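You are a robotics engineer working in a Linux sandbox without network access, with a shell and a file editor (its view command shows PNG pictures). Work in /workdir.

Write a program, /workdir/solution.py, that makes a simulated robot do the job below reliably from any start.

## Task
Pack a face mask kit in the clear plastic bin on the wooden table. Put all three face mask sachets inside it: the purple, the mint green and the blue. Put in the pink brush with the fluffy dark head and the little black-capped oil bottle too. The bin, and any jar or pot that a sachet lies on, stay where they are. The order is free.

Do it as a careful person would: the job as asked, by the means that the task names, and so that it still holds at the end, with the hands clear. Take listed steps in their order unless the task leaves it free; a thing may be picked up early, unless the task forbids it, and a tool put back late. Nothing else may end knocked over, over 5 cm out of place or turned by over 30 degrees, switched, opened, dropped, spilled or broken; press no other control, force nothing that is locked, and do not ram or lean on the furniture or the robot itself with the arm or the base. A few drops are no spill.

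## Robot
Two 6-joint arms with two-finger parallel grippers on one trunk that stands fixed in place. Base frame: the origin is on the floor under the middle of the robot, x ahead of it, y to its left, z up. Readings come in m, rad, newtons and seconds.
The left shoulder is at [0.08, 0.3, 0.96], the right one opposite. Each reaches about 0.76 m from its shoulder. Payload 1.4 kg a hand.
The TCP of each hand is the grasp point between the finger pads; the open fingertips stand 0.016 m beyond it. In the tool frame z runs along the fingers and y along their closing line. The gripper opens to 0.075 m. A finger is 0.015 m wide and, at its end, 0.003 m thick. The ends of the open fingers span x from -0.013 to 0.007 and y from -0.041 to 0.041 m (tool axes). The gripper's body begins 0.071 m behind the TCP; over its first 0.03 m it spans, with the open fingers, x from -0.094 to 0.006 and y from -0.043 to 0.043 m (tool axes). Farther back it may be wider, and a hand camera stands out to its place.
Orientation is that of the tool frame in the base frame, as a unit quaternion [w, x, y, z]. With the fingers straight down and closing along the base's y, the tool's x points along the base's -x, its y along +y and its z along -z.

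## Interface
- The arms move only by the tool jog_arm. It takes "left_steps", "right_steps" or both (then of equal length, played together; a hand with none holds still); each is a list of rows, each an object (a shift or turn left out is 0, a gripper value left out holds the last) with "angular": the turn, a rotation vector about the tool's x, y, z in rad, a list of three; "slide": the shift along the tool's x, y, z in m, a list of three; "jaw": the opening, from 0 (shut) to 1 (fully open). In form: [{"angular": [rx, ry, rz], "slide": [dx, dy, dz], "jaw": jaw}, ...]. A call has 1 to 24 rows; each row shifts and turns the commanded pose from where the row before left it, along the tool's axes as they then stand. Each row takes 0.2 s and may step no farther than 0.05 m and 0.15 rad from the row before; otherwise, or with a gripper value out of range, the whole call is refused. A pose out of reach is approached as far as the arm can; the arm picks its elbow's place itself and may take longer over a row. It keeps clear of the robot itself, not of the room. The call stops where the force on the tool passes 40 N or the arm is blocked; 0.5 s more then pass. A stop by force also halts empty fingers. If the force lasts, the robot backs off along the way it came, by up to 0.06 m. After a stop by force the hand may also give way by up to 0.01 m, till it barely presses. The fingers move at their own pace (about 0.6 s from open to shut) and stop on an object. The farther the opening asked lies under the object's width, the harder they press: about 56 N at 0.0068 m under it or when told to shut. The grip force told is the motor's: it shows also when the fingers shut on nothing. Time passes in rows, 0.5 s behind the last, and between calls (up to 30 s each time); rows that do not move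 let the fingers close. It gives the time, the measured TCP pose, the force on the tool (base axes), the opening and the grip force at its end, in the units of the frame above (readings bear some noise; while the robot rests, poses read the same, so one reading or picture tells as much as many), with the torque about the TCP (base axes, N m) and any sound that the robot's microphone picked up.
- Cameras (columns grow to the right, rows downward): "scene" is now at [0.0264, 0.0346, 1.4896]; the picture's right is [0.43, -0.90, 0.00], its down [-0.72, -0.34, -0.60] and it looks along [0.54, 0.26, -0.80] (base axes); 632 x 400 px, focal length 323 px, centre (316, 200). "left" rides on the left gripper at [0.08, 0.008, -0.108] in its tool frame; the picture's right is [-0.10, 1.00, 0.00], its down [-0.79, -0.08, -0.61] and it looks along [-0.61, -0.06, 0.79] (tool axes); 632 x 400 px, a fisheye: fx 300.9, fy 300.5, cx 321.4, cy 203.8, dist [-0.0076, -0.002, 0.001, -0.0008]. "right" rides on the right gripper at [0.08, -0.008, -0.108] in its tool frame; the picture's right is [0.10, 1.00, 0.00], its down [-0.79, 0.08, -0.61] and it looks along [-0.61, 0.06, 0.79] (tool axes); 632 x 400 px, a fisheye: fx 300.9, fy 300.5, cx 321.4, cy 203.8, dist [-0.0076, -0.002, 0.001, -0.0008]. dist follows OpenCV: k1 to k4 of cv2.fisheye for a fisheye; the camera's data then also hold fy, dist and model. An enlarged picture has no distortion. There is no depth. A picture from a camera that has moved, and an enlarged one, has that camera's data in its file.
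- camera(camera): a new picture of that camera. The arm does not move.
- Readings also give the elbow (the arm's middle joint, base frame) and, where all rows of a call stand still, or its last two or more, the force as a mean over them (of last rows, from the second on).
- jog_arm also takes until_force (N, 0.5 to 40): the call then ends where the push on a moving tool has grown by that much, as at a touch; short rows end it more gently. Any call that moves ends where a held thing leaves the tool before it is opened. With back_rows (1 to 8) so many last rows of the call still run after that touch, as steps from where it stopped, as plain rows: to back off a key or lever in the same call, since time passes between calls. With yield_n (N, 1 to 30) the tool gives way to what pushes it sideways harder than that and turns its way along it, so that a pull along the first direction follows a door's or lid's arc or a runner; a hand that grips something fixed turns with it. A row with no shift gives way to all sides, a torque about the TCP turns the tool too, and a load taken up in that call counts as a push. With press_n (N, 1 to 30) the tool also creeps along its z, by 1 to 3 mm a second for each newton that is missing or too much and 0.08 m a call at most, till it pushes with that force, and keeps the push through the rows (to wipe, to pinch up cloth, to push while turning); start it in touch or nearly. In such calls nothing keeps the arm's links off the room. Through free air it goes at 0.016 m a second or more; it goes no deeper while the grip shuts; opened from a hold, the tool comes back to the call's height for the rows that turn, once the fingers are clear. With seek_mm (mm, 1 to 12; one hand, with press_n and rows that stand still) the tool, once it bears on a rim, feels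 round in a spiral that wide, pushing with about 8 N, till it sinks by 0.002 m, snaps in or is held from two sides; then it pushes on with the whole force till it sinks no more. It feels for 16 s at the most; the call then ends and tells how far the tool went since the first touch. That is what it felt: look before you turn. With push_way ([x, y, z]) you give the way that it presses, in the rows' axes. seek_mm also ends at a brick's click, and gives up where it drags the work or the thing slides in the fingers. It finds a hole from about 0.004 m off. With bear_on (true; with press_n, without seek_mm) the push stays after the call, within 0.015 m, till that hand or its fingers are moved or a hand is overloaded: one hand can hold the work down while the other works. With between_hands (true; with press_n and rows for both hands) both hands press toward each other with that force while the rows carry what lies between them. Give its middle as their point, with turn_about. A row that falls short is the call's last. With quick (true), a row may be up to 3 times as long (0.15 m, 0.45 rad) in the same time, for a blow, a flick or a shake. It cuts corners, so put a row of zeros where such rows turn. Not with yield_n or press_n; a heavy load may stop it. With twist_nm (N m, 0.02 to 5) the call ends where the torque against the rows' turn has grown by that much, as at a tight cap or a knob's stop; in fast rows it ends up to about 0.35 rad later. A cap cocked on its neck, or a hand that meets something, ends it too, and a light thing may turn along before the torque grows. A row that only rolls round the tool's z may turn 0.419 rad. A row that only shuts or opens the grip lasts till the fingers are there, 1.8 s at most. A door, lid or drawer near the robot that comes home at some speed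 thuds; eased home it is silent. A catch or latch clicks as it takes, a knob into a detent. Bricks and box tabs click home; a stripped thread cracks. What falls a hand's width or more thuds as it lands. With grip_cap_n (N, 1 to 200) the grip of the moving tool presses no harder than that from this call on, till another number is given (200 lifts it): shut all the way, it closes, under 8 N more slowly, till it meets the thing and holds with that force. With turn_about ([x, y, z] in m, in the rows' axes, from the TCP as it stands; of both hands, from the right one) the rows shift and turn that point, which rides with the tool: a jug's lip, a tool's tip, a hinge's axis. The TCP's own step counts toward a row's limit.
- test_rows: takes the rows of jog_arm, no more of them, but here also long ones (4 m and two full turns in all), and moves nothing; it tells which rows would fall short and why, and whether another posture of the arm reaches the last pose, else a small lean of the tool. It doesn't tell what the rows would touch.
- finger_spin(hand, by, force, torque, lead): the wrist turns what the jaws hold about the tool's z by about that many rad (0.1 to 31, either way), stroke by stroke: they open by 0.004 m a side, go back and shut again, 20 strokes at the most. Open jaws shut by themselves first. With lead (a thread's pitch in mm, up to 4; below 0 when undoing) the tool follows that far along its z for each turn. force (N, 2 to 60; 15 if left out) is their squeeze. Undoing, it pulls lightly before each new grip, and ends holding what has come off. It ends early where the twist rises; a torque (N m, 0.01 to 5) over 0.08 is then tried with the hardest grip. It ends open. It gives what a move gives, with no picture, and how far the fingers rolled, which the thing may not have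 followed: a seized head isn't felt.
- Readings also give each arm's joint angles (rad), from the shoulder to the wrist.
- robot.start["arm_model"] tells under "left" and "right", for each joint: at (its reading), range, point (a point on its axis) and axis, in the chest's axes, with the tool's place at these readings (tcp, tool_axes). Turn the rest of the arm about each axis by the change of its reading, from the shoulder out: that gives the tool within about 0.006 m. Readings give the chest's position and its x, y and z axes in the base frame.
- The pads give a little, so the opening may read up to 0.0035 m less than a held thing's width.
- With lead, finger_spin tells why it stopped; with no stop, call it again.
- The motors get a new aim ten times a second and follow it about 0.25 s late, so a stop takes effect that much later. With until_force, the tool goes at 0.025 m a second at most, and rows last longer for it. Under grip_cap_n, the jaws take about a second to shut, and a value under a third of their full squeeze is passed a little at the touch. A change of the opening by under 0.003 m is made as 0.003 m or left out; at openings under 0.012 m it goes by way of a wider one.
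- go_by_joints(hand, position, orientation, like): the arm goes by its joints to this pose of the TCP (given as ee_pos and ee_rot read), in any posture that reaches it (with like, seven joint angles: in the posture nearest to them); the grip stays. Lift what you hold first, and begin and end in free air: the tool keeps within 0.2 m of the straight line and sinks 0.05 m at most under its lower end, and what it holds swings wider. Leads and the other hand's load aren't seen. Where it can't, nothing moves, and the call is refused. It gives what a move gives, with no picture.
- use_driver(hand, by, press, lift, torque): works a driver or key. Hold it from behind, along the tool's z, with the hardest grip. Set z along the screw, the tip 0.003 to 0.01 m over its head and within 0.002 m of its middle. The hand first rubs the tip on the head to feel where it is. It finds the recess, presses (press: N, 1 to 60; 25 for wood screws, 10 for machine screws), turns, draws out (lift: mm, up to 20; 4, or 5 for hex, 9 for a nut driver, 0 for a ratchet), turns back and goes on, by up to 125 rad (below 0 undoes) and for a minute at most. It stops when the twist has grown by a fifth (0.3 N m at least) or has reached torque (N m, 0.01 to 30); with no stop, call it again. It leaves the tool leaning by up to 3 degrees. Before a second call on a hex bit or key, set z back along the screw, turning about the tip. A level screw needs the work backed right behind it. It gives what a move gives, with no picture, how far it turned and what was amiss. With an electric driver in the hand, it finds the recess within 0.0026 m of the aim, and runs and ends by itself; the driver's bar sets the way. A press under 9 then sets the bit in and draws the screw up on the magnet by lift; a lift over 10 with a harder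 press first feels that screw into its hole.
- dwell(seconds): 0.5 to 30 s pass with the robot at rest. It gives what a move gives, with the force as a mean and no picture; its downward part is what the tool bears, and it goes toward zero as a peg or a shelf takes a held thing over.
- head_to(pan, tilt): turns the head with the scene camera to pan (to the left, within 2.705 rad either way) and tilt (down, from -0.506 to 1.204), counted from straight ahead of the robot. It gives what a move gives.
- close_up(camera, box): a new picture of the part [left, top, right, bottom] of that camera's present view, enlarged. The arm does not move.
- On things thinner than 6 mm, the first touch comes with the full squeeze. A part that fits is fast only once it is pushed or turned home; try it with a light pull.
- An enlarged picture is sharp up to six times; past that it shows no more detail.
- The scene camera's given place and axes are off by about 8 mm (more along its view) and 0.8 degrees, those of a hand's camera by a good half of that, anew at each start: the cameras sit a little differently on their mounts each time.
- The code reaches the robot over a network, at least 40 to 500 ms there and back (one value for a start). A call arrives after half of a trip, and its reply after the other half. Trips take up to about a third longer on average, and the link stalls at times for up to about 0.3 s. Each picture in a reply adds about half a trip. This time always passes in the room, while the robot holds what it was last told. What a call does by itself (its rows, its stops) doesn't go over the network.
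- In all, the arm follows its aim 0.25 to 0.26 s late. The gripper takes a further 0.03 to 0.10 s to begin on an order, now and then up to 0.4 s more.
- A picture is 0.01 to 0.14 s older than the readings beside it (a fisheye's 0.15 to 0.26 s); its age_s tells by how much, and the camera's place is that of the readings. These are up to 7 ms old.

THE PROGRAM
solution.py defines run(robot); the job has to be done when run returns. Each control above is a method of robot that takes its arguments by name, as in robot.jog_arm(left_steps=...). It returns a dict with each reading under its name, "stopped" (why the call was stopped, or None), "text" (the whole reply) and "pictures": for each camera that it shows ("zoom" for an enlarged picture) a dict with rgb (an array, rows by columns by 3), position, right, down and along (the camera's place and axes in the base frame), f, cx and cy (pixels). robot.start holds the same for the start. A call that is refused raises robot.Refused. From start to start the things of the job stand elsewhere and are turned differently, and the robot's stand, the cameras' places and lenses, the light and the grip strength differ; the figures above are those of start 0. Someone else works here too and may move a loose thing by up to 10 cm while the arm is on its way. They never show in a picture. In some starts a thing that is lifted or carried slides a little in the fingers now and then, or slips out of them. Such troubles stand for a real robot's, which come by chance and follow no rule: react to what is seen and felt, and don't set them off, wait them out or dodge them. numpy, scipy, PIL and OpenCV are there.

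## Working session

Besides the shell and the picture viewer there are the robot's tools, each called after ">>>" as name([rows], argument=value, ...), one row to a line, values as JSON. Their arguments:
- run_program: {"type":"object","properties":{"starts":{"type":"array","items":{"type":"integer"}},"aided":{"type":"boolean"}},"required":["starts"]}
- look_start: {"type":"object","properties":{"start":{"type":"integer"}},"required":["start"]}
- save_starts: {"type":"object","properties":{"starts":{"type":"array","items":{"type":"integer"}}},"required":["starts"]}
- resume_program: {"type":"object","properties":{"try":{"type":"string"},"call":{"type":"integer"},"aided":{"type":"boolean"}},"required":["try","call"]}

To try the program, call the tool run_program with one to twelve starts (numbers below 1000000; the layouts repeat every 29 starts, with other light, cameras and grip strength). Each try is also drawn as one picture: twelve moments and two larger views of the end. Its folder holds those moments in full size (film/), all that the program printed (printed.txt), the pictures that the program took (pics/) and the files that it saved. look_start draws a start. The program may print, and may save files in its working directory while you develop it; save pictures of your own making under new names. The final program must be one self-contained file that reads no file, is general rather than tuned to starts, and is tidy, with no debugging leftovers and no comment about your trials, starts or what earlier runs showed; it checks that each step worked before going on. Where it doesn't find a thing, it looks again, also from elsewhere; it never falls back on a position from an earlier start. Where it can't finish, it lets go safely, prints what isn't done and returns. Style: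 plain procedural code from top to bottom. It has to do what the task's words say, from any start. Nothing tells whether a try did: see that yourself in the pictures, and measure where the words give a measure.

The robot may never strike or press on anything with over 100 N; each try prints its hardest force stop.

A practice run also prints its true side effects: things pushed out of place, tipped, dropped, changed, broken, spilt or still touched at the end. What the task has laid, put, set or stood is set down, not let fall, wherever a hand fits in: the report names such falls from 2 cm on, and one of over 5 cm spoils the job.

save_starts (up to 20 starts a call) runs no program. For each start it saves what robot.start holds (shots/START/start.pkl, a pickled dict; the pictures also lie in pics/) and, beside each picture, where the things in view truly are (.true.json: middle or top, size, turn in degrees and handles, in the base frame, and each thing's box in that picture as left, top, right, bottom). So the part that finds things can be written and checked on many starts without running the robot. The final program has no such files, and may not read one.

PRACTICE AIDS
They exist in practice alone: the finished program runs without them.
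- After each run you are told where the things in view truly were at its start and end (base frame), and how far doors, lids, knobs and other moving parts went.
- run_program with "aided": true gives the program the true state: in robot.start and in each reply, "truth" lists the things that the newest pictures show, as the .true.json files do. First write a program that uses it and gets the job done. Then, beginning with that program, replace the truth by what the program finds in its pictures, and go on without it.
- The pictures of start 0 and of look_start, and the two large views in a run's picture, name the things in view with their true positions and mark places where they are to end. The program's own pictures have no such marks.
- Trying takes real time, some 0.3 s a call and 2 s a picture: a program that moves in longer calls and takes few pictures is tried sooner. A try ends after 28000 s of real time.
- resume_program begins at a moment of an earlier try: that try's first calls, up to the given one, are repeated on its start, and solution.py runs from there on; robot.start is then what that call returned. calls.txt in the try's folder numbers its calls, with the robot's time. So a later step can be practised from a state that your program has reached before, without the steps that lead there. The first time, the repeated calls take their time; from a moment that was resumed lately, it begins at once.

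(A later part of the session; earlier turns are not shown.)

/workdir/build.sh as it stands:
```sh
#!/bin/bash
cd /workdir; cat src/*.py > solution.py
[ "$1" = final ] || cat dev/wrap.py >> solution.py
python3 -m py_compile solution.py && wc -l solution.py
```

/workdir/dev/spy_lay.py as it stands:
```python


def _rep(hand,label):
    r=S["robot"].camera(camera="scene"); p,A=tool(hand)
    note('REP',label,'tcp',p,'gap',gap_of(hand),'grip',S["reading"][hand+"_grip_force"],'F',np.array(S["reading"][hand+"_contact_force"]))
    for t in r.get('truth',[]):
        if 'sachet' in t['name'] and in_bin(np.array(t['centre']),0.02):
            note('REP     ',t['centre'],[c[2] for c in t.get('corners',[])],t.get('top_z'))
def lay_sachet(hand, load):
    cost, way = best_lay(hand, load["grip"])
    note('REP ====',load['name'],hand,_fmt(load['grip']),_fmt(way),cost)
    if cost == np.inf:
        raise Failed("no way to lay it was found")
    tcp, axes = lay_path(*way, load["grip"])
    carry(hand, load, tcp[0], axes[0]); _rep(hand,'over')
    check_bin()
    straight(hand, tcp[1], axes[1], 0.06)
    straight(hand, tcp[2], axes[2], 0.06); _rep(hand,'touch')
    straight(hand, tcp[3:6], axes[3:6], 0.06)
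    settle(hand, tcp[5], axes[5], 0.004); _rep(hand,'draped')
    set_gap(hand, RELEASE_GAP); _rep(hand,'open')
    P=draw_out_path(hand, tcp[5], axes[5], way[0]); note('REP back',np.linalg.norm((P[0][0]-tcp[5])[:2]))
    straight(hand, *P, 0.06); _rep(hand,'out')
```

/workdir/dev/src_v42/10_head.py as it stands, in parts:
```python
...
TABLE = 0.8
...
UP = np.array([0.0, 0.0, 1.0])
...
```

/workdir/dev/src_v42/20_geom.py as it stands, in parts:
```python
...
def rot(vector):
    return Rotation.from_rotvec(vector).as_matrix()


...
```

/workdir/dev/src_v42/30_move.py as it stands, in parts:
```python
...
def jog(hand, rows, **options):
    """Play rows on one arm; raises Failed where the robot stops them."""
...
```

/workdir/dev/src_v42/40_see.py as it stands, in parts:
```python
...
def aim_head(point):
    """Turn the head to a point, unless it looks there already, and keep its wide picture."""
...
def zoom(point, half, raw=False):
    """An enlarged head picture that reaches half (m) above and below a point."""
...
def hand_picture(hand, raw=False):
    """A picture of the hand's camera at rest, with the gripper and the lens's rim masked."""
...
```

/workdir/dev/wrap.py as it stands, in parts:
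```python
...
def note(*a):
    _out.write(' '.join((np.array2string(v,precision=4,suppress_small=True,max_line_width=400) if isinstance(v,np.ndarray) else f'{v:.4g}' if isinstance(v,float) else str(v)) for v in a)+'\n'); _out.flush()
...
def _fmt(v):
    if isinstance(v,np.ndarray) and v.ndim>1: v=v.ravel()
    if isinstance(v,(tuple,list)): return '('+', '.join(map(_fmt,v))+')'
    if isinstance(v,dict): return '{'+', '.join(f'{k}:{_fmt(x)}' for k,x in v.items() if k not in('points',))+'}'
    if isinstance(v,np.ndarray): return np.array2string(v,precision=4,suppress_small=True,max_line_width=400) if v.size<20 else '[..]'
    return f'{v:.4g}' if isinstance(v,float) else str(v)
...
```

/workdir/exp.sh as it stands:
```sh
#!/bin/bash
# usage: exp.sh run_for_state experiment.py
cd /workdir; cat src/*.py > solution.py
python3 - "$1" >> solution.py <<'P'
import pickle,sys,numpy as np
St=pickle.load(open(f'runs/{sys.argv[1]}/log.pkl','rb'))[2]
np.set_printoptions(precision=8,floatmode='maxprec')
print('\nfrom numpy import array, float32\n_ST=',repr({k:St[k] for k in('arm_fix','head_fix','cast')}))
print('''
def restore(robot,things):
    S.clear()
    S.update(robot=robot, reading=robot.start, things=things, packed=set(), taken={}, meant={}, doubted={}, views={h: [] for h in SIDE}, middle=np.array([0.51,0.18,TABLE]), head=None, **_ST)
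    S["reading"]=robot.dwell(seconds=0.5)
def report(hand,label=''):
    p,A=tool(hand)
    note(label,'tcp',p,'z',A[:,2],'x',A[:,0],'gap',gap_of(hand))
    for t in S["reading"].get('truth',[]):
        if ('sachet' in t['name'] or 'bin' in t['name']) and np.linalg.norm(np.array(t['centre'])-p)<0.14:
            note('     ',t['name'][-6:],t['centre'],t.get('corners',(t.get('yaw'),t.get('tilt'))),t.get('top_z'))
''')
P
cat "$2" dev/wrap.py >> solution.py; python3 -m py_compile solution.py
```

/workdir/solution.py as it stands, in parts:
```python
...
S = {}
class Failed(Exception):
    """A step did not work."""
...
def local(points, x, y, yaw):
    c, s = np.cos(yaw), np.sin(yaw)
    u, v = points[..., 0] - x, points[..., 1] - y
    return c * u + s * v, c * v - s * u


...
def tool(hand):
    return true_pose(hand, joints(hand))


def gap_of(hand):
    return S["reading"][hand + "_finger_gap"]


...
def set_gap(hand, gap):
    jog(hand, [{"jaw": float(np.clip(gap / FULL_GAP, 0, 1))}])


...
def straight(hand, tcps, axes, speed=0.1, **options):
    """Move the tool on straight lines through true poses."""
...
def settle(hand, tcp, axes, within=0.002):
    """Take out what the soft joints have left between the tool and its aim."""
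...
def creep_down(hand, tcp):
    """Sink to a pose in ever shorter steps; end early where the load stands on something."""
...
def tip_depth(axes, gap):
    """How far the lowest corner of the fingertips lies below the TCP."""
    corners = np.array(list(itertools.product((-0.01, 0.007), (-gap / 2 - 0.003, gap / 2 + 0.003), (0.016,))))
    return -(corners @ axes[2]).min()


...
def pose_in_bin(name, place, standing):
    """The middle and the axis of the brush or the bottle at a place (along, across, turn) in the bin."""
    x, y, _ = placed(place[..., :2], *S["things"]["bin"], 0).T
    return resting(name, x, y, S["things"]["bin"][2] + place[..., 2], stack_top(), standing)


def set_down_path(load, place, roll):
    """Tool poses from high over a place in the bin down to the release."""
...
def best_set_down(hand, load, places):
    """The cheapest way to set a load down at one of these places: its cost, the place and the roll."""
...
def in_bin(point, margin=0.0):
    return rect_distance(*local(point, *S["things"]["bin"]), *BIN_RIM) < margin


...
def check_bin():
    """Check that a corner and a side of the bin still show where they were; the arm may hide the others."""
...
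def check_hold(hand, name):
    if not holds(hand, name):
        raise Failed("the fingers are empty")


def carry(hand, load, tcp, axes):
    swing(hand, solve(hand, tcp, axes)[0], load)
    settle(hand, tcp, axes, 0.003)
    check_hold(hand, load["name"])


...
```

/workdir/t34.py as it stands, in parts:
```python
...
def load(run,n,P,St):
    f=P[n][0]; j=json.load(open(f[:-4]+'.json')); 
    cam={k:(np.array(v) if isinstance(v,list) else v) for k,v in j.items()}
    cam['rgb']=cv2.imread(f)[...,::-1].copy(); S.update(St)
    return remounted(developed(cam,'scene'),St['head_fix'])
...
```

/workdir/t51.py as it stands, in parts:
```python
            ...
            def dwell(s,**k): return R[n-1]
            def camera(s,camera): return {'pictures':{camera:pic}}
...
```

View /workdir/m.png

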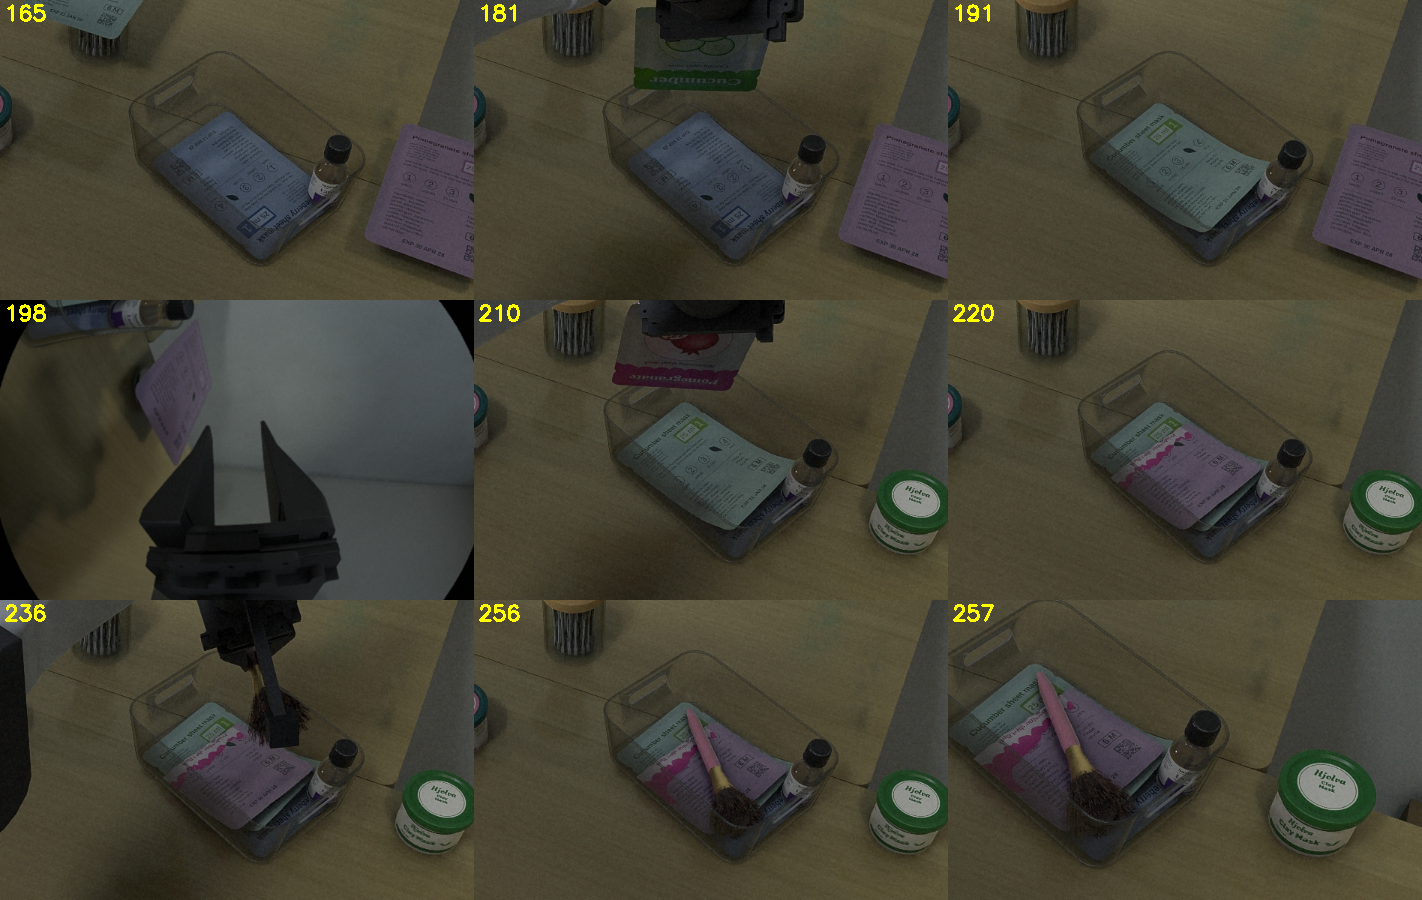

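```bash
cd /workdir && cat > dev/spy_brush.py <<'E'

def _rep2(hand,label):
    r=S["robot"].camera(camera="scene"); p,A=tool(hand); b=S['things']['bin']
    f=lambda P:np.round(np.stack([*local(np.array(P),*b),np.array(P)[...,2]-0.803],-1)*1e3).astype(int).tolist()
    note('BR',label,'tcp',f(p),'tipz',round((p[2]-tip_depth(A,gap_of(hand))-0.803)*1e3),'gap',gap_of(hand),'F',np.array(S["reading"][hand+"_contact_force"]))
    for t in r.get('truth',[]):
        if ('sachet' in t['name'] or 'brush' in t['name']) and in_bin(np.array(t['centre']),0.02):
            note('BR     ',t['name'][-6:],f(t['centre']),f(t['corners']) if 'corners' in t else (t.get('yaw'),t.get('tilt')),t.get('top_z'))
def set_solid_down(hand, load):
    name = load["name"]
    cost, place, roll = best_set_down(hand, load, load["places"])
    if cost == np.inf:
        raise Failed("no way to set it down was found")
    S["meant"][name] = pose_in_bin(name, place, load["standing"])
    tcp, axes = set_down_path(load, place, roll)
    rep=(lambda l:_rep2(hand,l)) if name=='brush' else (lambda l:None)
    note('BR ====',name,hand,_fmt(load['grip']),place,roll,cost,'bin',S['things']['bin'],'bottle',S['things'].get('bottle'))
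    carry(hand, load, tcp[0], axes[0])
    check_bin()
    for i, within in ((1, 0.003), (2, 0.002)):
        straight(hand, tcp[i], axes[i], 0.06)
        settle(hand, tcp[i], axes[i], within)
    rep('above')
    creep_down(hand, tcp[3]); rep('down')
    check_hold(hand, name)
    set_gap(hand, load["gap"]); rep('open')
    straight(hand, tcp[2::-2], axes[2::-2], 0.06); rep('out')
E
cat src/*.py dev/spy_lay.py dev/spy_brush.py dev/wrap.py > solution.py; python3 -m py_compile solution.py; ./build.sh final >/dev/null; cp solution.py dev/solution_v52.py; cp -r src dev/src_v52; cat src/*.py dev/spy_lay.py dev/spy_brush.py dev/wrap.py > solution.py
```

```text
(no output)
```

>>> run_program(starts=[9521,9539], aided=true)

```text
start 9521: the program ran to its end; ended at 411 s after 235 calls; force stops 0; side effects: none; picture: runs/053_start9521/film.png
truly, at the start (base frame, m): face mask sachet middle [0.61, 0.008, 0.855], turned -90.0 degrees; clear organiser bin middle [0.596, 0.214, 0.837], turned -115.0 degrees; face mask sachet middle [0.71, 0.418, 0.897], turned -90.0 degrees; face mask sachet middle [0.53, 0.468, 0.855], turned -90.0 degrees; makeup brush middle [0.432, 0.463, 0.816], turned 91.0 degrees; oil dropper bottle middle [0.42, 0.038, 0.84], turned -90.0 degrees; face cream jar middle [0.53, 0.468, 0.825], turned -90.0 degrees; lid middle [0.42, 0.038, 0.874], turned -90.0 degrees; cotton bud pot middle [0.71, 0.418, 0.847], turned -90.0 degrees; clay mask jar middle [0.61, 0.008, 0.825], turned -90.0 degrees
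truly, at the end (base frame, m): face mask sachet middle [0.605, 0.212, 0.816]; clear organiser bin middle [0.596, 0.214, 0.837], turned -115.0 degrees; face mask sachet middle [0.605, 0.211, 0.812]; face mask sachet middle [0.604, 0.21, 0.806]; makeup brush middle [0.595, 0.212, 0.835], turned 6.0 degrees; oil dropper bottle middle [0.541, 0.288, 0.845], turned -110.0 degrees
The kit is packed.

start 9539: the program ran to its end; ended at 499 s after 229 calls; force stops 0; side effects: none; picture: runs/053_start9539/film.png
truly, at the start (base frame, m): face mask sachet middle [0.61, -0.041, 0.855], turned -90.0 degrees; clear organiser bin middle [0.589, 0.153, 0.837], turned 156.0 degrees; face mask sachet middle [0.71, 0.369, 0.897], turned -90.0 degrees; face mask sachet middle [0.53, 0.419, 0.855], turned -90.0 degrees; makeup brush middle [0.381, 0.484, 0.815], turned -155.0 degrees; oil dropper bottle middle [0.42, -0.011, 0.84], turned -90.0 degrees; face cream jar middle [0.53, 0.419, 0.825], turned -90.0 degrees; lid middle [0.42, -0.011, 0.874], turned -90.0 degrees; cotton bud pot middle [0.71, 0.369, 0.847], turned -90.0 degrees; clay mask jar middle [0.61, -0.041, 0.825], turned -90.0 degrees
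truly, at the end (base frame, m): face mask sachet middle [0.594, 0.163, 0.817]; clear organiser bin middle [0.589, 0.153, 0.837], turned 156.0 degrees; face mask sachet middle [0.594, 0.16, 0.812]; face mask sachet middle [0.584, 0.146, 0.806]; makeup brush middle [0.593, 0.177, 0.822], turned -153.0 degrees; oil dropper bottle middle [0.598, 0.061, 0.847], turned -55.0 degrees
The kit is packed.
```

```bash
cd /workdir && grep -h "^BR" runs/053_*/log.txt | cut -c1-220; cp dev/solution_v52.py solution.py; python3 t72.py 053; python3 t65.py 053
```

```text
BR ==== bottle left (0.5236, 1, 0.036) [ 0.077  -0.043   3.1416] 0 0.9551 bin [0.5969 0.2144 2.7158] bottle None
BR ==== brush left (0.4887, 1, 0) [0.     0.     3.6652] 0 0.4838 bin [0.5976 0.2139 2.7197] bottle (array([0.53321025, 0.28551871, 0.8481    ]), array([0., 0., 1.]))
BR above tcp [2, 2, 68] tipz 51 gap 0.013 F [-14.    2.5  -0.3]
BR      sachet [-8, -1, 15] [[-90, -49, 12], [61, -65, 31], [74, 46, 28], [-78, 63, 12]] 0.837
BR      sachet [-8, 0, 10] [[-89, -52, 8], [62, -62, 25], [71, 51, 22], [-82, 60, 8]] 0.831
BR      sachet [-7, 1, 3] [[-86, -53, 4], [70, -56, 3], [72, 56, 4], [-84, 60, 4]] 0.808
BR       brush [5, 3, 63] (5.0, 10) None
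BR down tcp [3, 2, 41] tipz 23 gap 0.013 F [ 1.1 -0.5  1.6]
BR      sachet [-8, -1, 13] [[-90, -49, 11], [62, -64, 28], [76, 48, 20], [-79, 63, 12]] 0.833
BR      sachet [-8, 0, 9] [[-89, -52, 8], [63, -62, 22], [73, 51, 16], [-82, 60, 8]] 0.829
BR      sachet [-7, 1, 3] [[-86, -53, 4], [70, -57, 2], [72, 56, 4], [-84, 60, 4]] 0.808
BR       brush [5, 3, 38] (5.0, 10) None
BR open tcp [3, 2, 40] tipz 22 gap 0.025 F [ 1.3 -0.4  1.1]
BR      sachet [-8, -1, 13] [[-90, -49, 12], [63, -65, 27], [75, 48, 22], [-79, 63, 12]] 0.833
BR      sachet [-8, 0, 9] [[-89, -52, 8], [63, -62, 22], [72, 51, 17], [-81, 61, 8]] 0.828
BR      sachet [-7, 1, 3] [[-86, -53, 3], [70, -57, 2], [72, 56, 4], [-84, 60, 4]] 0.808
BR       brush [2, 3, 32] (6.0, 11) None
BR out tcp [1, 0, 166] tipz 149 gap 0.025 F [-12.4   2.7  -4.8]
BR      sachet [-8, -1, 13] [[-90, -49, 12], [62, -64, 26], [75, 48, 21], [-79, 63, 12]] 0.832
BR      sachet [-8, 0, 9] [[-89, -52, 7], [63, -62, 22], [72, 51, 17], [-81, 61, 8]] 0.828
BR      sachet [-7, 1, 3] [[-86, -53, 2], [70, -57, 2], [72, 56, 4], [-84, 60, 4]] 0.808
BR       brush [2, 3, 32] (6.0, 11) None
BR ==== bottle right (0.9599, 1, 0.036) [-0.077  -0.043   5.7596] 0 1.537 bin [0.5865 0.1515 1.1487] bottle None
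BR ==== brush left (-0.4887, -1, 0) [0.    0.    2.618] 0.25 0.7605 bin [0.585  0.1515 1.1386] bottle (array([0.58974318, 0.06179201, 0.8481    ]), array([0., 0., 1.]))
BR above tcp [0, 3, 69] tipz 50 gap 0.0128 F [ 4.1 -0.4 -0.7]
BR      sachet [14, -3, 14] [[92, -60, 11], [92, 53, 11], [-61, 53, 26], [-59, -59, 31]] 0.836
BR      sachet [12, -5, 10] [[94, -54, 7], [83, 58, 7], [-69, 44, 22], [-57, -68, 26]] 0.832
BR      sachet [-5, -1, 3] [[75, -56, 4], [71, 57, 4], [-85, 52, 4], [-82, -61, 1]] 0.807
BR       brush [5, -1, 65] (-144.0, 13) None
BR down tcp [0, 4, 46] tipz 26 gap 0.0128 F [ 4.4 -1.6  1. ]
BR      sachet [14, -3, 14] [[92, -60, 11], [92, 53, 11], [-61, 53, 24], [-59, -59, 31]] 0.836
BR      sachet [12, -5, 10] [[94, -54, 7], [83, 58, 7], [-69, 44, 21], [-57, -68, 26]] 0.831
BR      sachet [-5, -1, 3] [[75, -56, 4], [71, 57, 4], [-85, 52, 4], [-82, -61, 1]] 0.807
BR       brush [5, -1, 42] (-144.0, 14) None
BR open tcp [0, 3, 45] tipz 24 gap 0.0249 F [-0.5  0.3  1.3]
BR      sachet [14, -2, 14] [[93, -57, 11], [90, 56, 11], [-64, 52, 20], [-60, -60, 30]] 0.836
BR      sachet [12, -5, 9] [[94, -54, 7], [83, 58, 7], [-69, 44, 20], [-57, -68, 25]] 0.831
BR      sachet [-5, -1, 3] [[75, -56, 4], [71, 57, 4], [-85, 52, 4], [-82, -61, 1]] 0.807
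BR       brush [9, 3, 28] (-150.0, 65) None
BR out tcp [1, 3, 165] tipz 144 gap 0.0249 F [-6.2  2.2 -2.3]
BR      sachet [14, -3, 14] [[93, -57, 11], [89, 56, 11], [-64, 51, 23], [-59, -61, 30]] 0.835
BR      sachet [12, -5, 9] [[94, -54, 7], [83, 58, 7], [-69, 44, 21], [-57, -68, 25]] 0.831
BR      sachet [-5, -1, 3] [[75, -56, 1], [71, 57, 1], [-85, 52, 4], [-82, -61, 1]] 0.807
BR       brush [27, 3, 19] (-153.0, 125) None
9521 blue l sk   0 sg 1 of  16 tw 0.75 p55 low [  54.    8. -136.] d [ -2. 114.   4.] top [-8.  1.  6.] d [ -3. 113.   3.] model [  47. -134.]
9521 mint l sk -15 sg 1 of   1 tw 0.75 p55 low [  46.    6. -135.] d [ -2. 114.   2.] top [-12.   2.   8.] d [ -2. 112.   2.] model [  47. -134.]
9521 purp l sk  -1 sg 1 of  -2 tw 0.75 p35 low [  64.    6. -123.] d [ -5. 113.   3.] top [-16.   0.   6.] d [ -4. 113.   3.] model [  71. -122.]
9539 blue l sk  30 sg-1 of -16 tw 0.75 p55 low [  47.    6. -132.] d [ -5. 113.   2.] top [-10.   1.  11.] d [ -5. 113.   2.] model [  47. -134.]
9539 mint l sk -30 sg 1 of   1 tw-0.75 p55 low [  47.    0. -133.] d [ -3. 113.  -1.] top [-9.  1. 11.] d [ -3. 113.  -1.] model [  47. -134.]
9539 purp l sk -15 sg 1 of  30 tw-0.75 p55 low [  43.  -11. -142.] d [ 11. 112.  -7.] top [-6.  3.  5.] d [ 10. 112.  -8.] model [  47. -134.]
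9521 blue l sk   0 sg 1 tw 0.75 p55 touch tcp [ 19.   5. 138.] mid [46. -8. 76.] low [ 77. -61.   2.] [73. 51.  5.] top v -11.0
9521 mint l sk -15 sg 1 tw 0.75 p55 touch tcp [ 30. -13. 149.] mid [ 52. -10.  88.] low [ 75. -63.  12.] [71. 49. 15.] top v -14.0
9521 purp l sk  -1 sg 1 tw 0.75 p35 touch tcp [  6. -12. 127.] mid [42. -6. 77.] low [ 87. -57.   9.] [78. 56. 13.] top v -13.0
9539 blue l sk  30 sg-1 tw 0.75 p55 touch tcp [ 20. -24. 139.] mid [44. -3. 79.] low [ 72. -56.   3.] [65. 57.  6.] top v -7.0
9539 mint l sk -30 sg 1 tw-0.75 p55 touch tcp [ 33.  12. 139.] mid [58.  6. 80.] low [83. 57.  2.] [ 81. -56.  11.] top v 13.0
9539 purp l sk -15 sg 1 tw-0.75 p55 touch tcp [ 35.  41. 146.] mid [64. -2. 86.] low [ 69. -65.  53.] [94. 47. 58.] top v 13.0
```

```bash
cd /workdir && cat > dev/e_br.py <<'E'

SNAPS=[]
def rep(hand,label,snap=False):
    r=S["robot"].camera(camera="scene"); p,A=tool(hand); b=S['things']['bin']
    f=lambda P:np.round(np.stack([*local(np.array(P),*b),np.array(P)[...,2]-0.803],-1)*1e3).astype(int).tolist()
    out=[]
    for t in r.get('truth',[]):
        if ('sachet' in t['name'] or 'brush' in t['name']) and in_bin(np.array(t['centre']),0.02):
            out.append((f(t['centre']),[c[2] for c in f(t['corners'])] if 'corners' in t else (t.get('yaw'),t.get('tilt'))))
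    print(label,'tcp',f(p),'tipz',round((p[2]-tip_depth(A,gap_of(hand))-0.803)*1e3),'F',S["reading"][hand+"_contact_force"],*out)
    if snap:
        import PIL.Image as I
        SNAPS.append(np.vstack([cv2.resize(im,(474,300)) for im in (zoom(np.r_[b[:2],TABLE+0.04],0.11)['rgb'],hand_picture(hand)['rgb'])]))
        I.fromarray(np.hstack(SNAPS)).save('snaps.png')
def run(robot):
    hand='left'
    restore(robot,{'bin':np.array([0.5976,0.2139,2.7197])})
    S['packed']={'blue','mint','bottle','purple'}; aim_head(S['middle'])
    rep(hand,'start',True)
    for i in range(14):
        at,turned=tool(hand)
        if at[2]-tip_depth(turned,0.025)<0.803+0.021: break
        jog(hand,[{"slide":((-0.003*UP)@turned).tolist()}]); rep(hand,i)
    rep(hand,'down',True)
    set_gap(hand,0.025); rep(hand,'open',True)
E
./exp.sh 053_start9521 dev/e_br.py
```

```text
(no output)
```

>>> resume_program(try="052_start9521", call=211, aided=true)

```text
start 9521: the program ran to its end; ended at 438 s after 44 calls; force stops 0; side effects: none; picture: runs/054_start9521/film.png
truly, at the start (base frame, m): face mask sachet middle [0.61, 0.008, 0.855], turned -90.0 degrees; clear organiser bin middle [0.596, 0.214, 0.837], turned -115.0 degrees; face mask sachet middle [0.71, 0.418, 0.897], turned -90.0 degrees; face mask sachet middle [0.53, 0.468, 0.855], turned -90.0 degrees; makeup brush middle [0.432, 0.463, 0.816], turned 91.0 degrees; oil dropper bottle middle [0.42, 0.038, 0.84], turned -90.0 degrees; face cream jar middle [0.53, 0.468, 0.825], turned -90.0 degrees; lid middle [0.42, 0.038, 0.874], turned -90.0 degrees; cotton bud pot middle [0.71, 0.418, 0.847], turned -90.0 degrees; clay mask jar middle [0.61, 0.008, 0.825], turned -90.0 degrees
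truly, at the end (base frame, m): face mask sachet middle [0.605, 0.212, 0.817]; clear organiser bin middle [0.596, 0.214, 0.837], turned -115.0 degrees; face mask sachet middle [0.606, 0.21, 0.812]; face mask sachet middle [0.605, 0.209, 0.806]; makeup brush middle [0.598, 0.207, 0.834], turned 11.0 degrees; oil dropper bottle middle [0.541, 0.288, 0.844], turned -114.0 degrees; lid middle [0.538, 0.29, 0.879], turned -114.0 degrees; lid middle [0.608, 0.008, 0.848], turned -89.0 degrees; clay mask jar middle [0.608, 0.008, 0.825], turned -89.0 degrees; cotton bud pot middle [0.71, 0.418, 0.847], turned -90.0 degrees; lid middle [0.529, 0.468, 0.848], turned -90.0 degrees; face cream jar middle [0.529, 0.468, 0.825], turned -90.0 degrees
54 F [2.1, -0.4, 1.6] ([-8, -1, 16], [12, 33, 31, 12]) ([-9, 0, 10], [8, 28, 24, 8]) ([-9, 1, 3], [4, 3, 4, 2]) ([3, 3, 70], (7.0, 2))
1 tcp [3, 4, 68] tipz 50 F [2.5, 0.1, 0.6] ([-8, -1, 16], [12, 33, 31, 12]) ([-9, 0, 10], [8, 28, 24, 8]) ([-9, 1, 3], [4, 3, 4, 2]) ([4, 3, 66], (7.0, 2))
2 tcp [3, 3, 65] tipz 48 F [4.4, -1.8, 1.7] ([-8, -1, 16], [12, 33, 31, 12]) ([-9, 0, 10], [8, 28, 24, 8]) ([-9, 1, 3], [4, 3, 4, 2]) ([4, 3, 63], (7.0, 2))
3 tcp [3, 4, 64] tipz 46 F [2.8, -0.3, 0.3] ([-8, -1, 16], [12, 33, 31, 12]) ([-9, 0, 10], [8, 28, 24, 8]) ([-9, 1, 3], [4, 3, 4, 2]) ([3, 4, 62], (7.0, 2))
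4 tcp [2, 4, 62] tipz 45 F [1.5, 0.1, 1.6] ([-8, -1, 16], [12, 33, 31, 12]) ([-9, 0, 10], [8, 28, 24, 8]) ([-9, 1, 3], [4, 3, 4, 2]) ([3, 3, 60], (7.0, 2))
5 tcp [2, 3, 61] tipz 44 F [1.5, -0.1, 1.8] ([-8, -1, 16], [12, 33, 31, 12]) ([-9, 0, 10], [8, 28, 24, 8]) ([-9, 1, 3], [4, 3, 4, 2]) ([2, 3, 59], (7.0, 2))
6 tcp [1, 3, 58] tipz 40 F [-0.5, -0.2, 1.9] ([-8, -1, 16], [12, 33, 31, 12]) ([-9, 0, 10], [8, 28, 24, 8]) ([-9, 1, 3], [4, 3, 4, 2]) ([2, 3, 56], (7.0, 2))
7 tcp [1, 3, 56] tipz 38 F [-0.2, 0.2, 1.0] ([-8, -1, 16], [12, 33, 31, 12]) ([-9, 0, 10], [8, 28, 24, 8]) ([-9, 1, 3], [4, 3, 4, 2]) ([2, 3, 53], (7.0, 2))
8 tcp [1, 3, 52] tipz 35 F [0.0, 0.1, 0.6] ([-8, -1, 15], [12, 33, 30, 12]) ([-9, 0, 10], [8, 28, 23, 8]) ([-9, 1, 3], [4, 3, 4, 4]) ([2, 3, 50], (7.0, 2))
9 tcp [1, 2, 49] tipz 31 F [-0.1, -0.7, 1.7] ([-8, -1, 15], [12, 33, 27, 12]) ([-9, 0, 10], [8, 28, 21, 8]) ([-9, 1, 3], [4, 3, 4, 4]) ([2, 3, 47], (7.0, 2))
10 tcp [1, 3, 48] tipz 30 F [-2.4, -0.5, 0.8] ([-8, -1, 15], [12, 33, 25, 12]) ([-9, 0, 10], [8, 29, 20, 8]) ([-9, 1, 3], [4, 3, 4, 4]) ([2, 3, 45], (7.0, 2))
11 tcp [0, 3, 45] tipz 27 F [-2.1, 1.5, 1.9] ([-8, -1, 15], [12, 34, 23, 12]) ([-9, 0, 10], [8, 29, 18, 8]) ([-9, 1, 3], [4, 3, 4, 4]) ([1, 2, 43], (7.0, 2))
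12 tcp [0, 2, 43] tipz 25 F [-0.4, -0.9, 1.2] ([-8, -1, 15], [12, 34, 21, 12]) ([-9, 0, 10], [8, 29, 17, 8]) ([-9, 1, 3], [4, 3, 4, 4]) ([1, 2, 41], (7.0, 2))
13 tcp [0, 3, 38] tipz 20 F [-0.1, 0.3, 2.5] ([-8, -1, 14], [12, 30, 16, 12]) ([-9, 0, 9], [8, 25, 12, 8]) ([-9, 1, 3], [4, 2, 4, 2]) ([1, 2, 36], (7.0, 2))
down tcp [0, 3, 38] tipz 20 F [-0.1, 0.3, 2.5] ([-8, -1, 14], [12, 30, 16, 12]) ([-9, 0, 9], [8, 25, 12, 8]) ([-9, 1, 3], [4, 2, 4, 4]) ([1, 2, 36], (7.0, 2))
open tcp [0, 2, 38] tipz 20 F [-0.4, 0.6, 1.7] ([-8, -1, 14], [12, 28, 24, 12]) ([-9, 0, 9], [7, 24, 18, 8]) ([-9, 1, 3], [3, 2, 4, 4]) ([-3, 6, 31], (11.0, 4))
```

```bash
cd /workdir && d=$(ls -d runs/*_start9521 | tail -1); cp $d/snaps.png m.png
```

```text
(no output)
```

View /workdir/m.png

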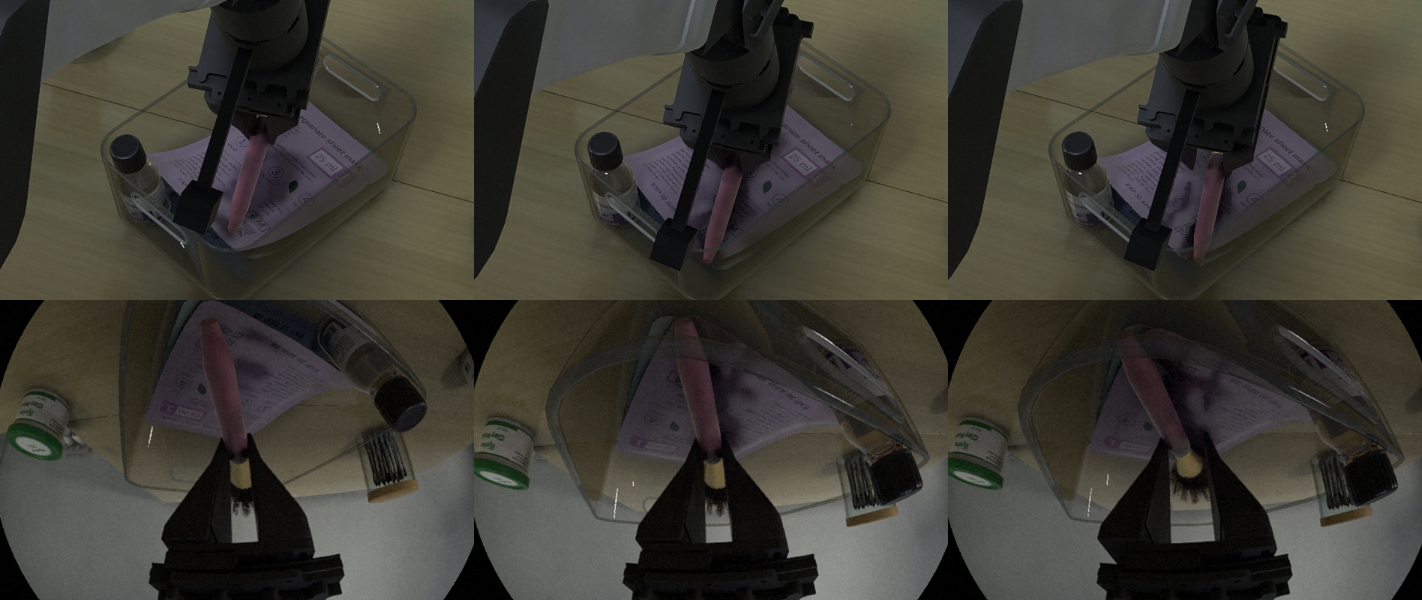

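```bash
cd /workdir && python3 - <<'E'
s=open('dev/e_br.py').read()
s=s[:s.index("    rep(hand,'start',True)")]+'''    rep(hand,'start',True)
    set_gap(hand,0.025); rep(hand,'open',True)
    at,turned=tool(hand)
    straight(hand,[at+0.027*UP,at+0.125*UP],[turned,turned],0.06); rep(hand,'out',True)
'''
open('dev/e_br2.py','w').write(s)
E
./exp.sh 053_start9521 dev/e_br2.py
```

```text
(no output)
```

>>> resume_program(try="052_start9521", call=220, aided=true)

```text
start 9521: the program ran to its end; ended at 435 s after 17 calls; force stops 0; side effects: none; picture: runs/055_start9521/film.png
truly, at the start (base frame, m): face mask sachet middle [0.61, 0.008, 0.855], turned -90.0 degrees; clear organiser bin middle [0.596, 0.214, 0.837], turned -115.0 degrees; face mask sachet middle [0.71, 0.418, 0.897], turned -90.0 degrees; face mask sachet middle [0.53, 0.468, 0.855], turned -90.0 degrees; makeup brush middle [0.432, 0.463, 0.816], turned 91.0 degrees; oil dropper bottle middle [0.42, 0.038, 0.84], turned -90.0 degrees; face cream jar middle [0.53, 0.468, 0.825], turned -90.0 degrees; lid middle [0.42, 0.038, 0.874], turned -90.0 degrees; cotton bud pot middle [0.71, 0.418, 0.847], turned -90.0 degrees; clay mask jar middle [0.61, 0.008, 0.825], turned -90.0 degrees
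truly, at the end (base frame, m): face mask sachet middle [0.605, 0.212, 0.818]; clear organiser bin middle [0.596, 0.214, 0.837], turned -115.0 degrees; face mask sachet middle [0.606, 0.21, 0.813]; face mask sachet middle [0.605, 0.209, 0.806]; makeup brush middle [0.592, 0.219, 0.834], turned 16.0 degrees; oil dropper bottle middle [0.541, 0.288, 0.844], turned -114.0 degrees; lid middle [0.537, 0.291, 0.878], turned -114.0 degrees; lid middle [0.608, 0.008, 0.848], turned -89.0 degrees; clay mask jar middle [0.608, 0.008, 0.825], turned -89.0 degrees; cotton bud pot middle [0.71, 0.418, 0.847], turned -90.0 degrees; lid middle [0.529, 0.468, 0.848], turned -90.0 degrees; face cream jar middle [0.529, 0.468, 0.825], turned -90.0 degrees
start tcp [3, 2, 41] tipz 24 F [-3.1, 0.1, 1.2] ([-8, -1, 14], [12, 32, 20, 12]) ([-9, 0, 9], [8, 26, 15, 8]) ([-9, 1, 3], [4, 2, 4, 4]) ([4, 3, 39], (7.0, 1))
open tcp [3, 1, 40] tipz 22 F [3.1, 0.3, 0.7] ([-8, -1, 15], [14, 31, 26, 11]) ([-9, 0, 10], [9, 26, 19, 8]) ([-9, 1, 3], [1, 2, 4, 2]) ([-3, 6, 34], (14.0, 23))
out tcp [6, 1, 164] tipz 146 F [-7.1, 0.4, -2.3] ([-8, -1, 15], [14, 31, 26, 11]) ([-9, 0, 10], [9, 26, 19, 8]) ([-9, 1, 3], [3, 2, 4, 2]) ([7, -2, 31], (16.0, 41))
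```

```bash
cd /workdir && d=$(ls -d runs/*_start9521 | tail -1); cp $d/snaps.png m.png
```

```text
(no output)
```

View /workdir/m.png

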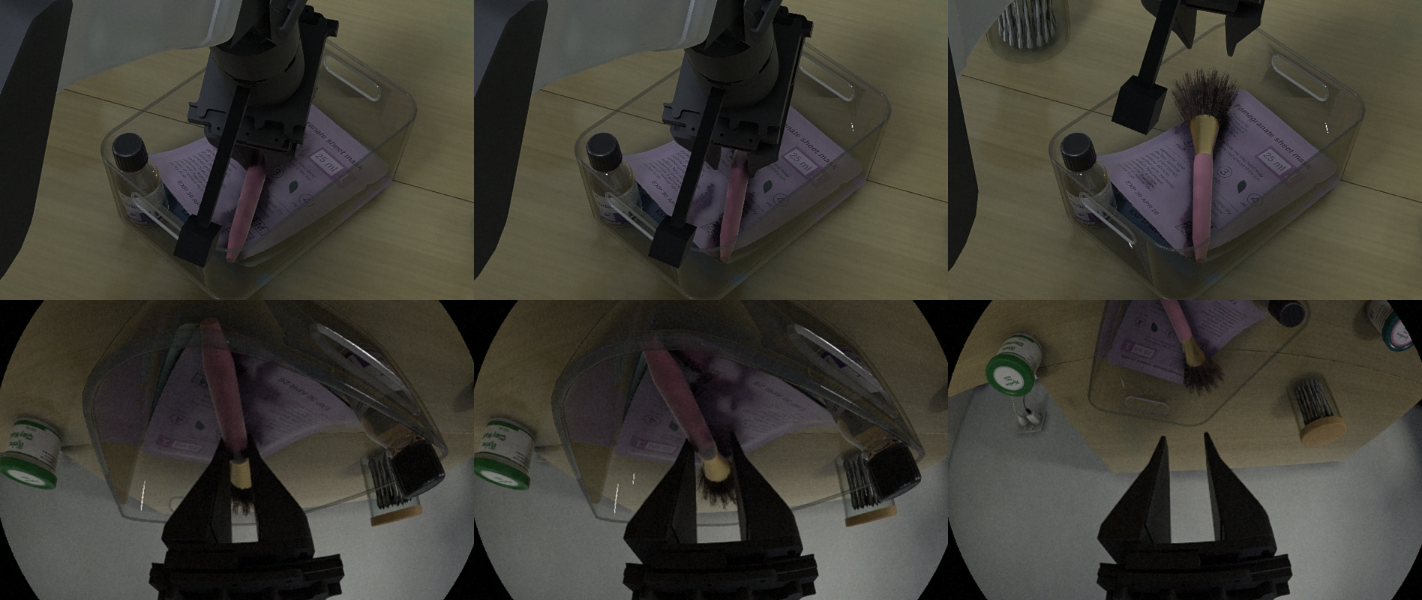

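```bash
cd /workdir && python3 - <<'E'
s=open('dev/e_br.py').read()
s=s[:s.index("    rep(hand,'start',True)")]+'''    rep(hand,'start',True)
    for i in range(3): S['reading']=robot.dwell(seconds=4); rep(hand,'later',i==2)
'''
open('dev/e_br3.py','w').write(s)
E
./exp.sh 053_start9521 dev/e_br3.py
```

```text
(no output)
```

>>> resume_program(try="052_start9521", call=221, aided=true)

```text
start 9521: the program ran to its end; ended at 444 s after 16 calls; force stops 0; side effects: makeup brush is still touched; picture: runs/056_start9521/film.png
truly, at the start (base frame, m): face mask sachet middle [0.61, 0.008, 0.855], turned -90.0 degrees; clear organiser bin middle [0.596, 0.214, 0.837], turned -115.0 degrees; face mask sachet middle [0.71, 0.418, 0.897], turned -90.0 degrees; face mask sachet middle [0.53, 0.468, 0.855], turned -90.0 degrees; makeup brush middle [0.432, 0.463, 0.816], turned 91.0 degrees; oil dropper bottle middle [0.42, 0.038, 0.84], turned -90.0 degrees; face cream jar middle [0.53, 0.468, 0.825], turned -90.0 degrees; lid middle [0.42, 0.038, 0.874], turned -90.0 degrees; cotton bud pot middle [0.71, 0.418, 0.847], turned -90.0 degrees; clay mask jar middle [0.61, 0.008, 0.825], turned -90.0 degrees
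truly, at the end (base frame, m): face mask sachet middle [0.605, 0.205, 0.824]; clear organiser bin middle [0.596, 0.214, 0.837], turned -115.0 degrees; face mask sachet middle [0.606, 0.204, 0.824]; face mask sachet middle [0.605, 0.204, 0.824]; makeup brush middle [0.604, 0.207, 0.824], turned -27.0 degrees; oil dropper bottle middle [0.543, 0.285, 0.843], turned -105.0 degrees; lid middle [0.543, 0.285, 0.878], turned -105.0 degrees; lid middle [0.608, 0.008, 0.848], turned -89.0 degrees; clay mask jar middle [0.608, 0.008, 0.825], turned -89.0 degrees; cotton bud pot middle [0.71, 0.418, 0.847], turned -90.0 degrees; lid middle [0.529, 0.468, 0.848], turned -90.0 degrees; face cream jar middle [0.529, 0.468, 0.825], turned -90.0 degrees
start tcp [4, 2, 42] tipz 24 F [0.6, 0.5, 0.5] ([-10, -3, 16], [14, 24, 19, 10]) ([-11, -2, 16], [15, 24, 17, 10]) ([-10, 0, 16], [15, 21, 14, 11]) ([0, -7, 30], (-19.0, 89))
later tcp [4, 2, 42] tipz 24 F [0.3, -0.3, 0.2] ([-12, 0, 18], [14, 25, 19, 5]) ([-13, 1, 17], [14, 26, 16, 4]) ([-13, 2, 17], [17, 25, 12, 3]) ([-8, -7, 34], (-15.0, 56))
later tcp [4, 2, 42] tipz 24 F [0.0, -0.1, 0.8] ([-11, 5, 19], [31, 33, 17, 18]) ([-12, 6, 19], [33, 34, 16, 18]) ([-12, 6, 19], [33, 32, 15, 17]) ([-9, -4, 25], (-31.0, 53))
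later tcp [4, 1, 42] tipz 25 F [0.7, 0.2, 0.0] ([-10, 6, 23], [34, 45, 24, 24]) ([-11, 6, 23], [35, 44, 23, 25]) ([-10, 6, 23], [37, 43, 24, 26]) ([-10, -5, 24], (-36.0, 99))
```

>>> resume_program(try="052_start9521", call=222, aided=true)

```text
start 9521: the program ran to its end; ended at 447 s after 16 calls; force stops 0; side effects: none; picture: runs/057_start9521/film.png
truly, at the start (base frame, m): face mask sachet middle [0.61, 0.008, 0.855], turned -90.0 degrees; clear organiser bin middle [0.596, 0.214, 0.837], turned -115.0 degrees; face mask sachet middle [0.71, 0.418, 0.897], turned -90.0 degrees; face mask sachet middle [0.53, 0.468, 0.855], turned -90.0 degrees; makeup brush middle [0.432, 0.463, 0.816], turned 91.0 degrees; oil dropper bottle middle [0.42, 0.038, 0.84], turned -90.0 degrees; face cream jar middle [0.53, 0.468, 0.825], turned -90.0 degrees; lid middle [0.42, 0.038, 0.874], turned -90.0 degrees; cotton bud pot middle [0.71, 0.418, 0.847], turned -90.0 degrees; clay mask jar middle [0.61, 0.008, 0.825], turned -90.0 degrees
truly, at the end (base frame, m): face mask sachet middle [0.593, 0.194, 0.828]; clear organiser bin middle [0.596, 0.214, 0.837], turned -115.0 degrees; face mask sachet middle [0.594, 0.193, 0.828]; face mask sachet middle [0.594, 0.193, 0.828]; makeup brush middle [0.585, 0.208, 0.827], turned -38.0 degrees; oil dropper bottle middle [0.544, 0.286, 0.843], turned -117.0 degrees; lid middle [0.544, 0.286, 0.877], turned -117.0 degrees; lid middle [0.608, 0.008, 0.848], turned -89.0 degrees; clay mask jar middle [0.608, 0.008, 0.825], turned -89.0 degrees; cotton bud pot middle [0.71, 0.418, 0.847], turned -90.0 degrees; lid middle [0.529, 0.468, 0.848], turned -90.0 degrees; face cream jar middle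 [0.529, 0.468, 0.825], turned -90.0 degrees
start tcp [7, 1, 163] tipz 146 F [-7.6, 2.0, -2.1] ([-7, 20, 22], [27, 37, 47, 46]) ([-7, 20, 22], [29, 32, 50, 45]) ([-8, 21, 22], [30, 33, 51, 46]) ([11, 20, 26], (-30.0, 26))
later tcp [6, 1, 163] tipz 145 F [-6.0, 0.7, -2.3] ([-8, 18, 24], [33, 38, 50, 49]) ([-9, 19, 24], [33, 38, 53, 49]) ([-8, 19, 24], [33, 37, 54, 49]) ([9, 8, 22], (-35.0, 96))
later tcp [6, 1, 163] tipz 145 F [-5.7, 2.3, -2.4] ([-10, 4, 25], [35, 42, 48, 51]) ([-10, 4, 25], [37, 41, 50, 51]) ([-10, 5, 25], [38, 39, 51, 50]) ([7, 2, 17], (-30.0, 153))
later tcp [6, 1, 163] tipz 146 F [-4.9, 1.4, -2.0] ([-3, 21, 25], [33, 43, 51, 50]) ([-5, 22, 25], [35, 41, 53, 50]) ([-5, 22, 25], [36, 41, 53, 49]) ([10, 14, 26], (-35.0, 36))
```

```bash
cd /workdir && cat > eb.sh <<'X'
#!/bin/bash
# usage: eb.sh RISE_MM [PITCH_DEG]
cd /workdir; python3 - "$1" "${2:-0}" <<'E'
import sys
s=open('dev/e_br.py').read()
s=s[:s.index("    rep(hand,'start',True)")].replace("; aim_head(S['middle'])","")+f'''    at,turned=tool(hand)
    straight(hand,at+{sys.argv[1]}/1000*UP,turned@rot([0,np.radians({sys.argv[2]}),0]),0.03); rep(hand,'held')
    set_gap(hand,0.025)
    at,turned=tool(hand)
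    straight(hand,[at+0.027*UP,at+0.1*UP],[turned,turned],0.06); rep(hand,'out')
'''
open('dev/e_br4.py','w').write(s)
E
./exp.sh 053_start9521 dev/e_br4.py
X
chmod +x eb.sh; ./eb.sh 25
```

```text
(no output)
```

>>> resume_program(try="052_start9521", call=220, aided=true)

```text
start 9521: the program ran to its end; ended at 429 s after 6 calls; force stops 0; side effects: none; picture: runs/058_start9521/film.png
truly, at the start (base frame, m): face mask sachet middle [0.61, 0.008, 0.855], turned -90.0 degrees; clear organiser bin middle [0.596, 0.214, 0.837], turned -115.0 degrees; face mask sachet middle [0.71, 0.418, 0.897], turned -90.0 degrees; face mask sachet middle [0.53, 0.468, 0.855], turned -90.0 degrees; makeup brush middle [0.432, 0.463, 0.816], turned 91.0 degrees; oil dropper bottle middle [0.42, 0.038, 0.84], turned -90.0 degrees; face cream jar middle [0.53, 0.468, 0.825], turned -90.0 degrees; lid middle [0.42, 0.038, 0.874], turned -90.0 degrees; cotton bud pot middle [0.71, 0.418, 0.847], turned -90.0 degrees; clay mask jar middle [0.61, 0.008, 0.825], turned -90.0 degrees
truly, at the end (base frame, m): face mask sachet middle [0.605, 0.212, 0.817]; clear organiser bin middle [0.596, 0.214, 0.837], turned -115.0 degrees; face mask sachet middle [0.606, 0.21, 0.812]; face mask sachet middle [0.605, 0.209, 0.806]; makeup brush middle [0.589, 0.214, 0.836], turned 8.0 degrees; oil dropper bottle middle [0.541, 0.288, 0.844], turned -114.0 degrees; lid middle [0.538, 0.29, 0.878], turned -114.0 degrees; lid middle [0.608, 0.008, 0.848], turned -89.0 degrees; clay mask jar middle [0.608, 0.008, 0.825], turned -89.0 degrees; cotton bud pot middle [0.71, 0.418, 0.847], turned -90.0 degrees; lid middle [0.529, 0.468, 0.848], turned -90.0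 degrees; face cream jar middle [0.529, 0.468, 0.825], turned -90.0 degrees
held tcp [10, 2, 48] tipz 30 F [-1.1, 0.5, -1.7] ([-8, -1, 15], [12, 31, 27, 12]) ([-9, 0, 10], [8, 26, 21, 8]) ([-9, 1, 3], [4, 2, 4, 4]) ([10, 4, 45], (7.0, 1))
out tcp [7, 2, 166] tipz 148 F [-8.6, 2.3, -3.3] ([-8, -1, 14], [12, 29, 23, 12]) ([-9, 0, 9], [7, 23, 17, 8]) ([-9, 1, 3], [2, 2, 4, 4]) ([8, 3, 33], (8.0, 6))
```

```bash
cd /workdir && ./eb.sh 40
```

```text
(no output)
```

>>> resume_program(try="052_start9521", call=220, aided=true)

```text
start 9521: the program ran to its end; ended at 429 s after 6 calls; force stops 0; side effects: makeup brush was let fall 2 cm into its place; picture: runs/059_start9521/film.png
truly, at the start (base frame, m): face mask sachet middle [0.61, 0.008, 0.855], turned -90.0 degrees; clear organiser bin middle [0.596, 0.214, 0.837], turned -115.0 degrees; face mask sachet middle [0.71, 0.418, 0.897], turned -90.0 degrees; face mask sachet middle [0.53, 0.468, 0.855], turned -90.0 degrees; makeup brush middle [0.432, 0.463, 0.816], turned 91.0 degrees; oil dropper bottle middle [0.42, 0.038, 0.84], turned -90.0 degrees; face cream jar middle [0.53, 0.468, 0.825], turned -90.0 degrees; lid middle [0.42, 0.038, 0.874], turned -90.0 degrees; cotton bud pot middle [0.71, 0.418, 0.847], turned -90.0 degrees; clay mask jar middle [0.61, 0.008, 0.825], turned -90.0 degrees
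truly, at the end (base frame, m): face mask sachet middle [0.605, 0.212, 0.817]; clear organiser bin middle [0.596, 0.214, 0.837], turned -115.0 degrees; face mask sachet middle [0.606, 0.21, 0.812]; face mask sachet middle [0.605, 0.209, 0.806]; makeup brush middle [0.589, 0.214, 0.836], turned 8.0 degrees; oil dropper bottle middle [0.541, 0.288, 0.844], turned -114.0 degrees; lid middle [0.538, 0.29, 0.879], turned -114.0 degrees; lid middle [0.608, 0.008, 0.848], turned -89.0 degrees; clay mask jar middle [0.608, 0.008, 0.825], turned -89.0 degrees; cotton bud pot middle [0.71, 0.418, 0.847], turned -90.0 degrees; lid middle [0.529, 0.468, 0.848], turned -90.0 degrees; face cream jar middle [0.529, 0.468, 0.825], turned -90.0 degrees
held tcp [8, 3, 62] tipz 44 F [-1.0, 0.6, -1.8] ([-8, -1, 15], [12, 31, 28, 12]) ([-9, 0, 10], [8, 26, 22, 8]) ([-9, 1, 3], [4, 3, 4, 4]) ([8, 3, 59], (7.0, 1))
out tcp [7, 2, 178] tipz 160 F [-7.9, 2.3, -3.6] ([-8, -1, 14], [13, 29, 23, 13]) ([-9, 0, 9], [7, 23, 17, 8]) ([-9, 1, 3], [4, 2, 4, 4]) ([8, 3, 33], (8.0, 7))
```

```bash
cd /workdir && ./eb.sh 55
```

```text
(no output)
```

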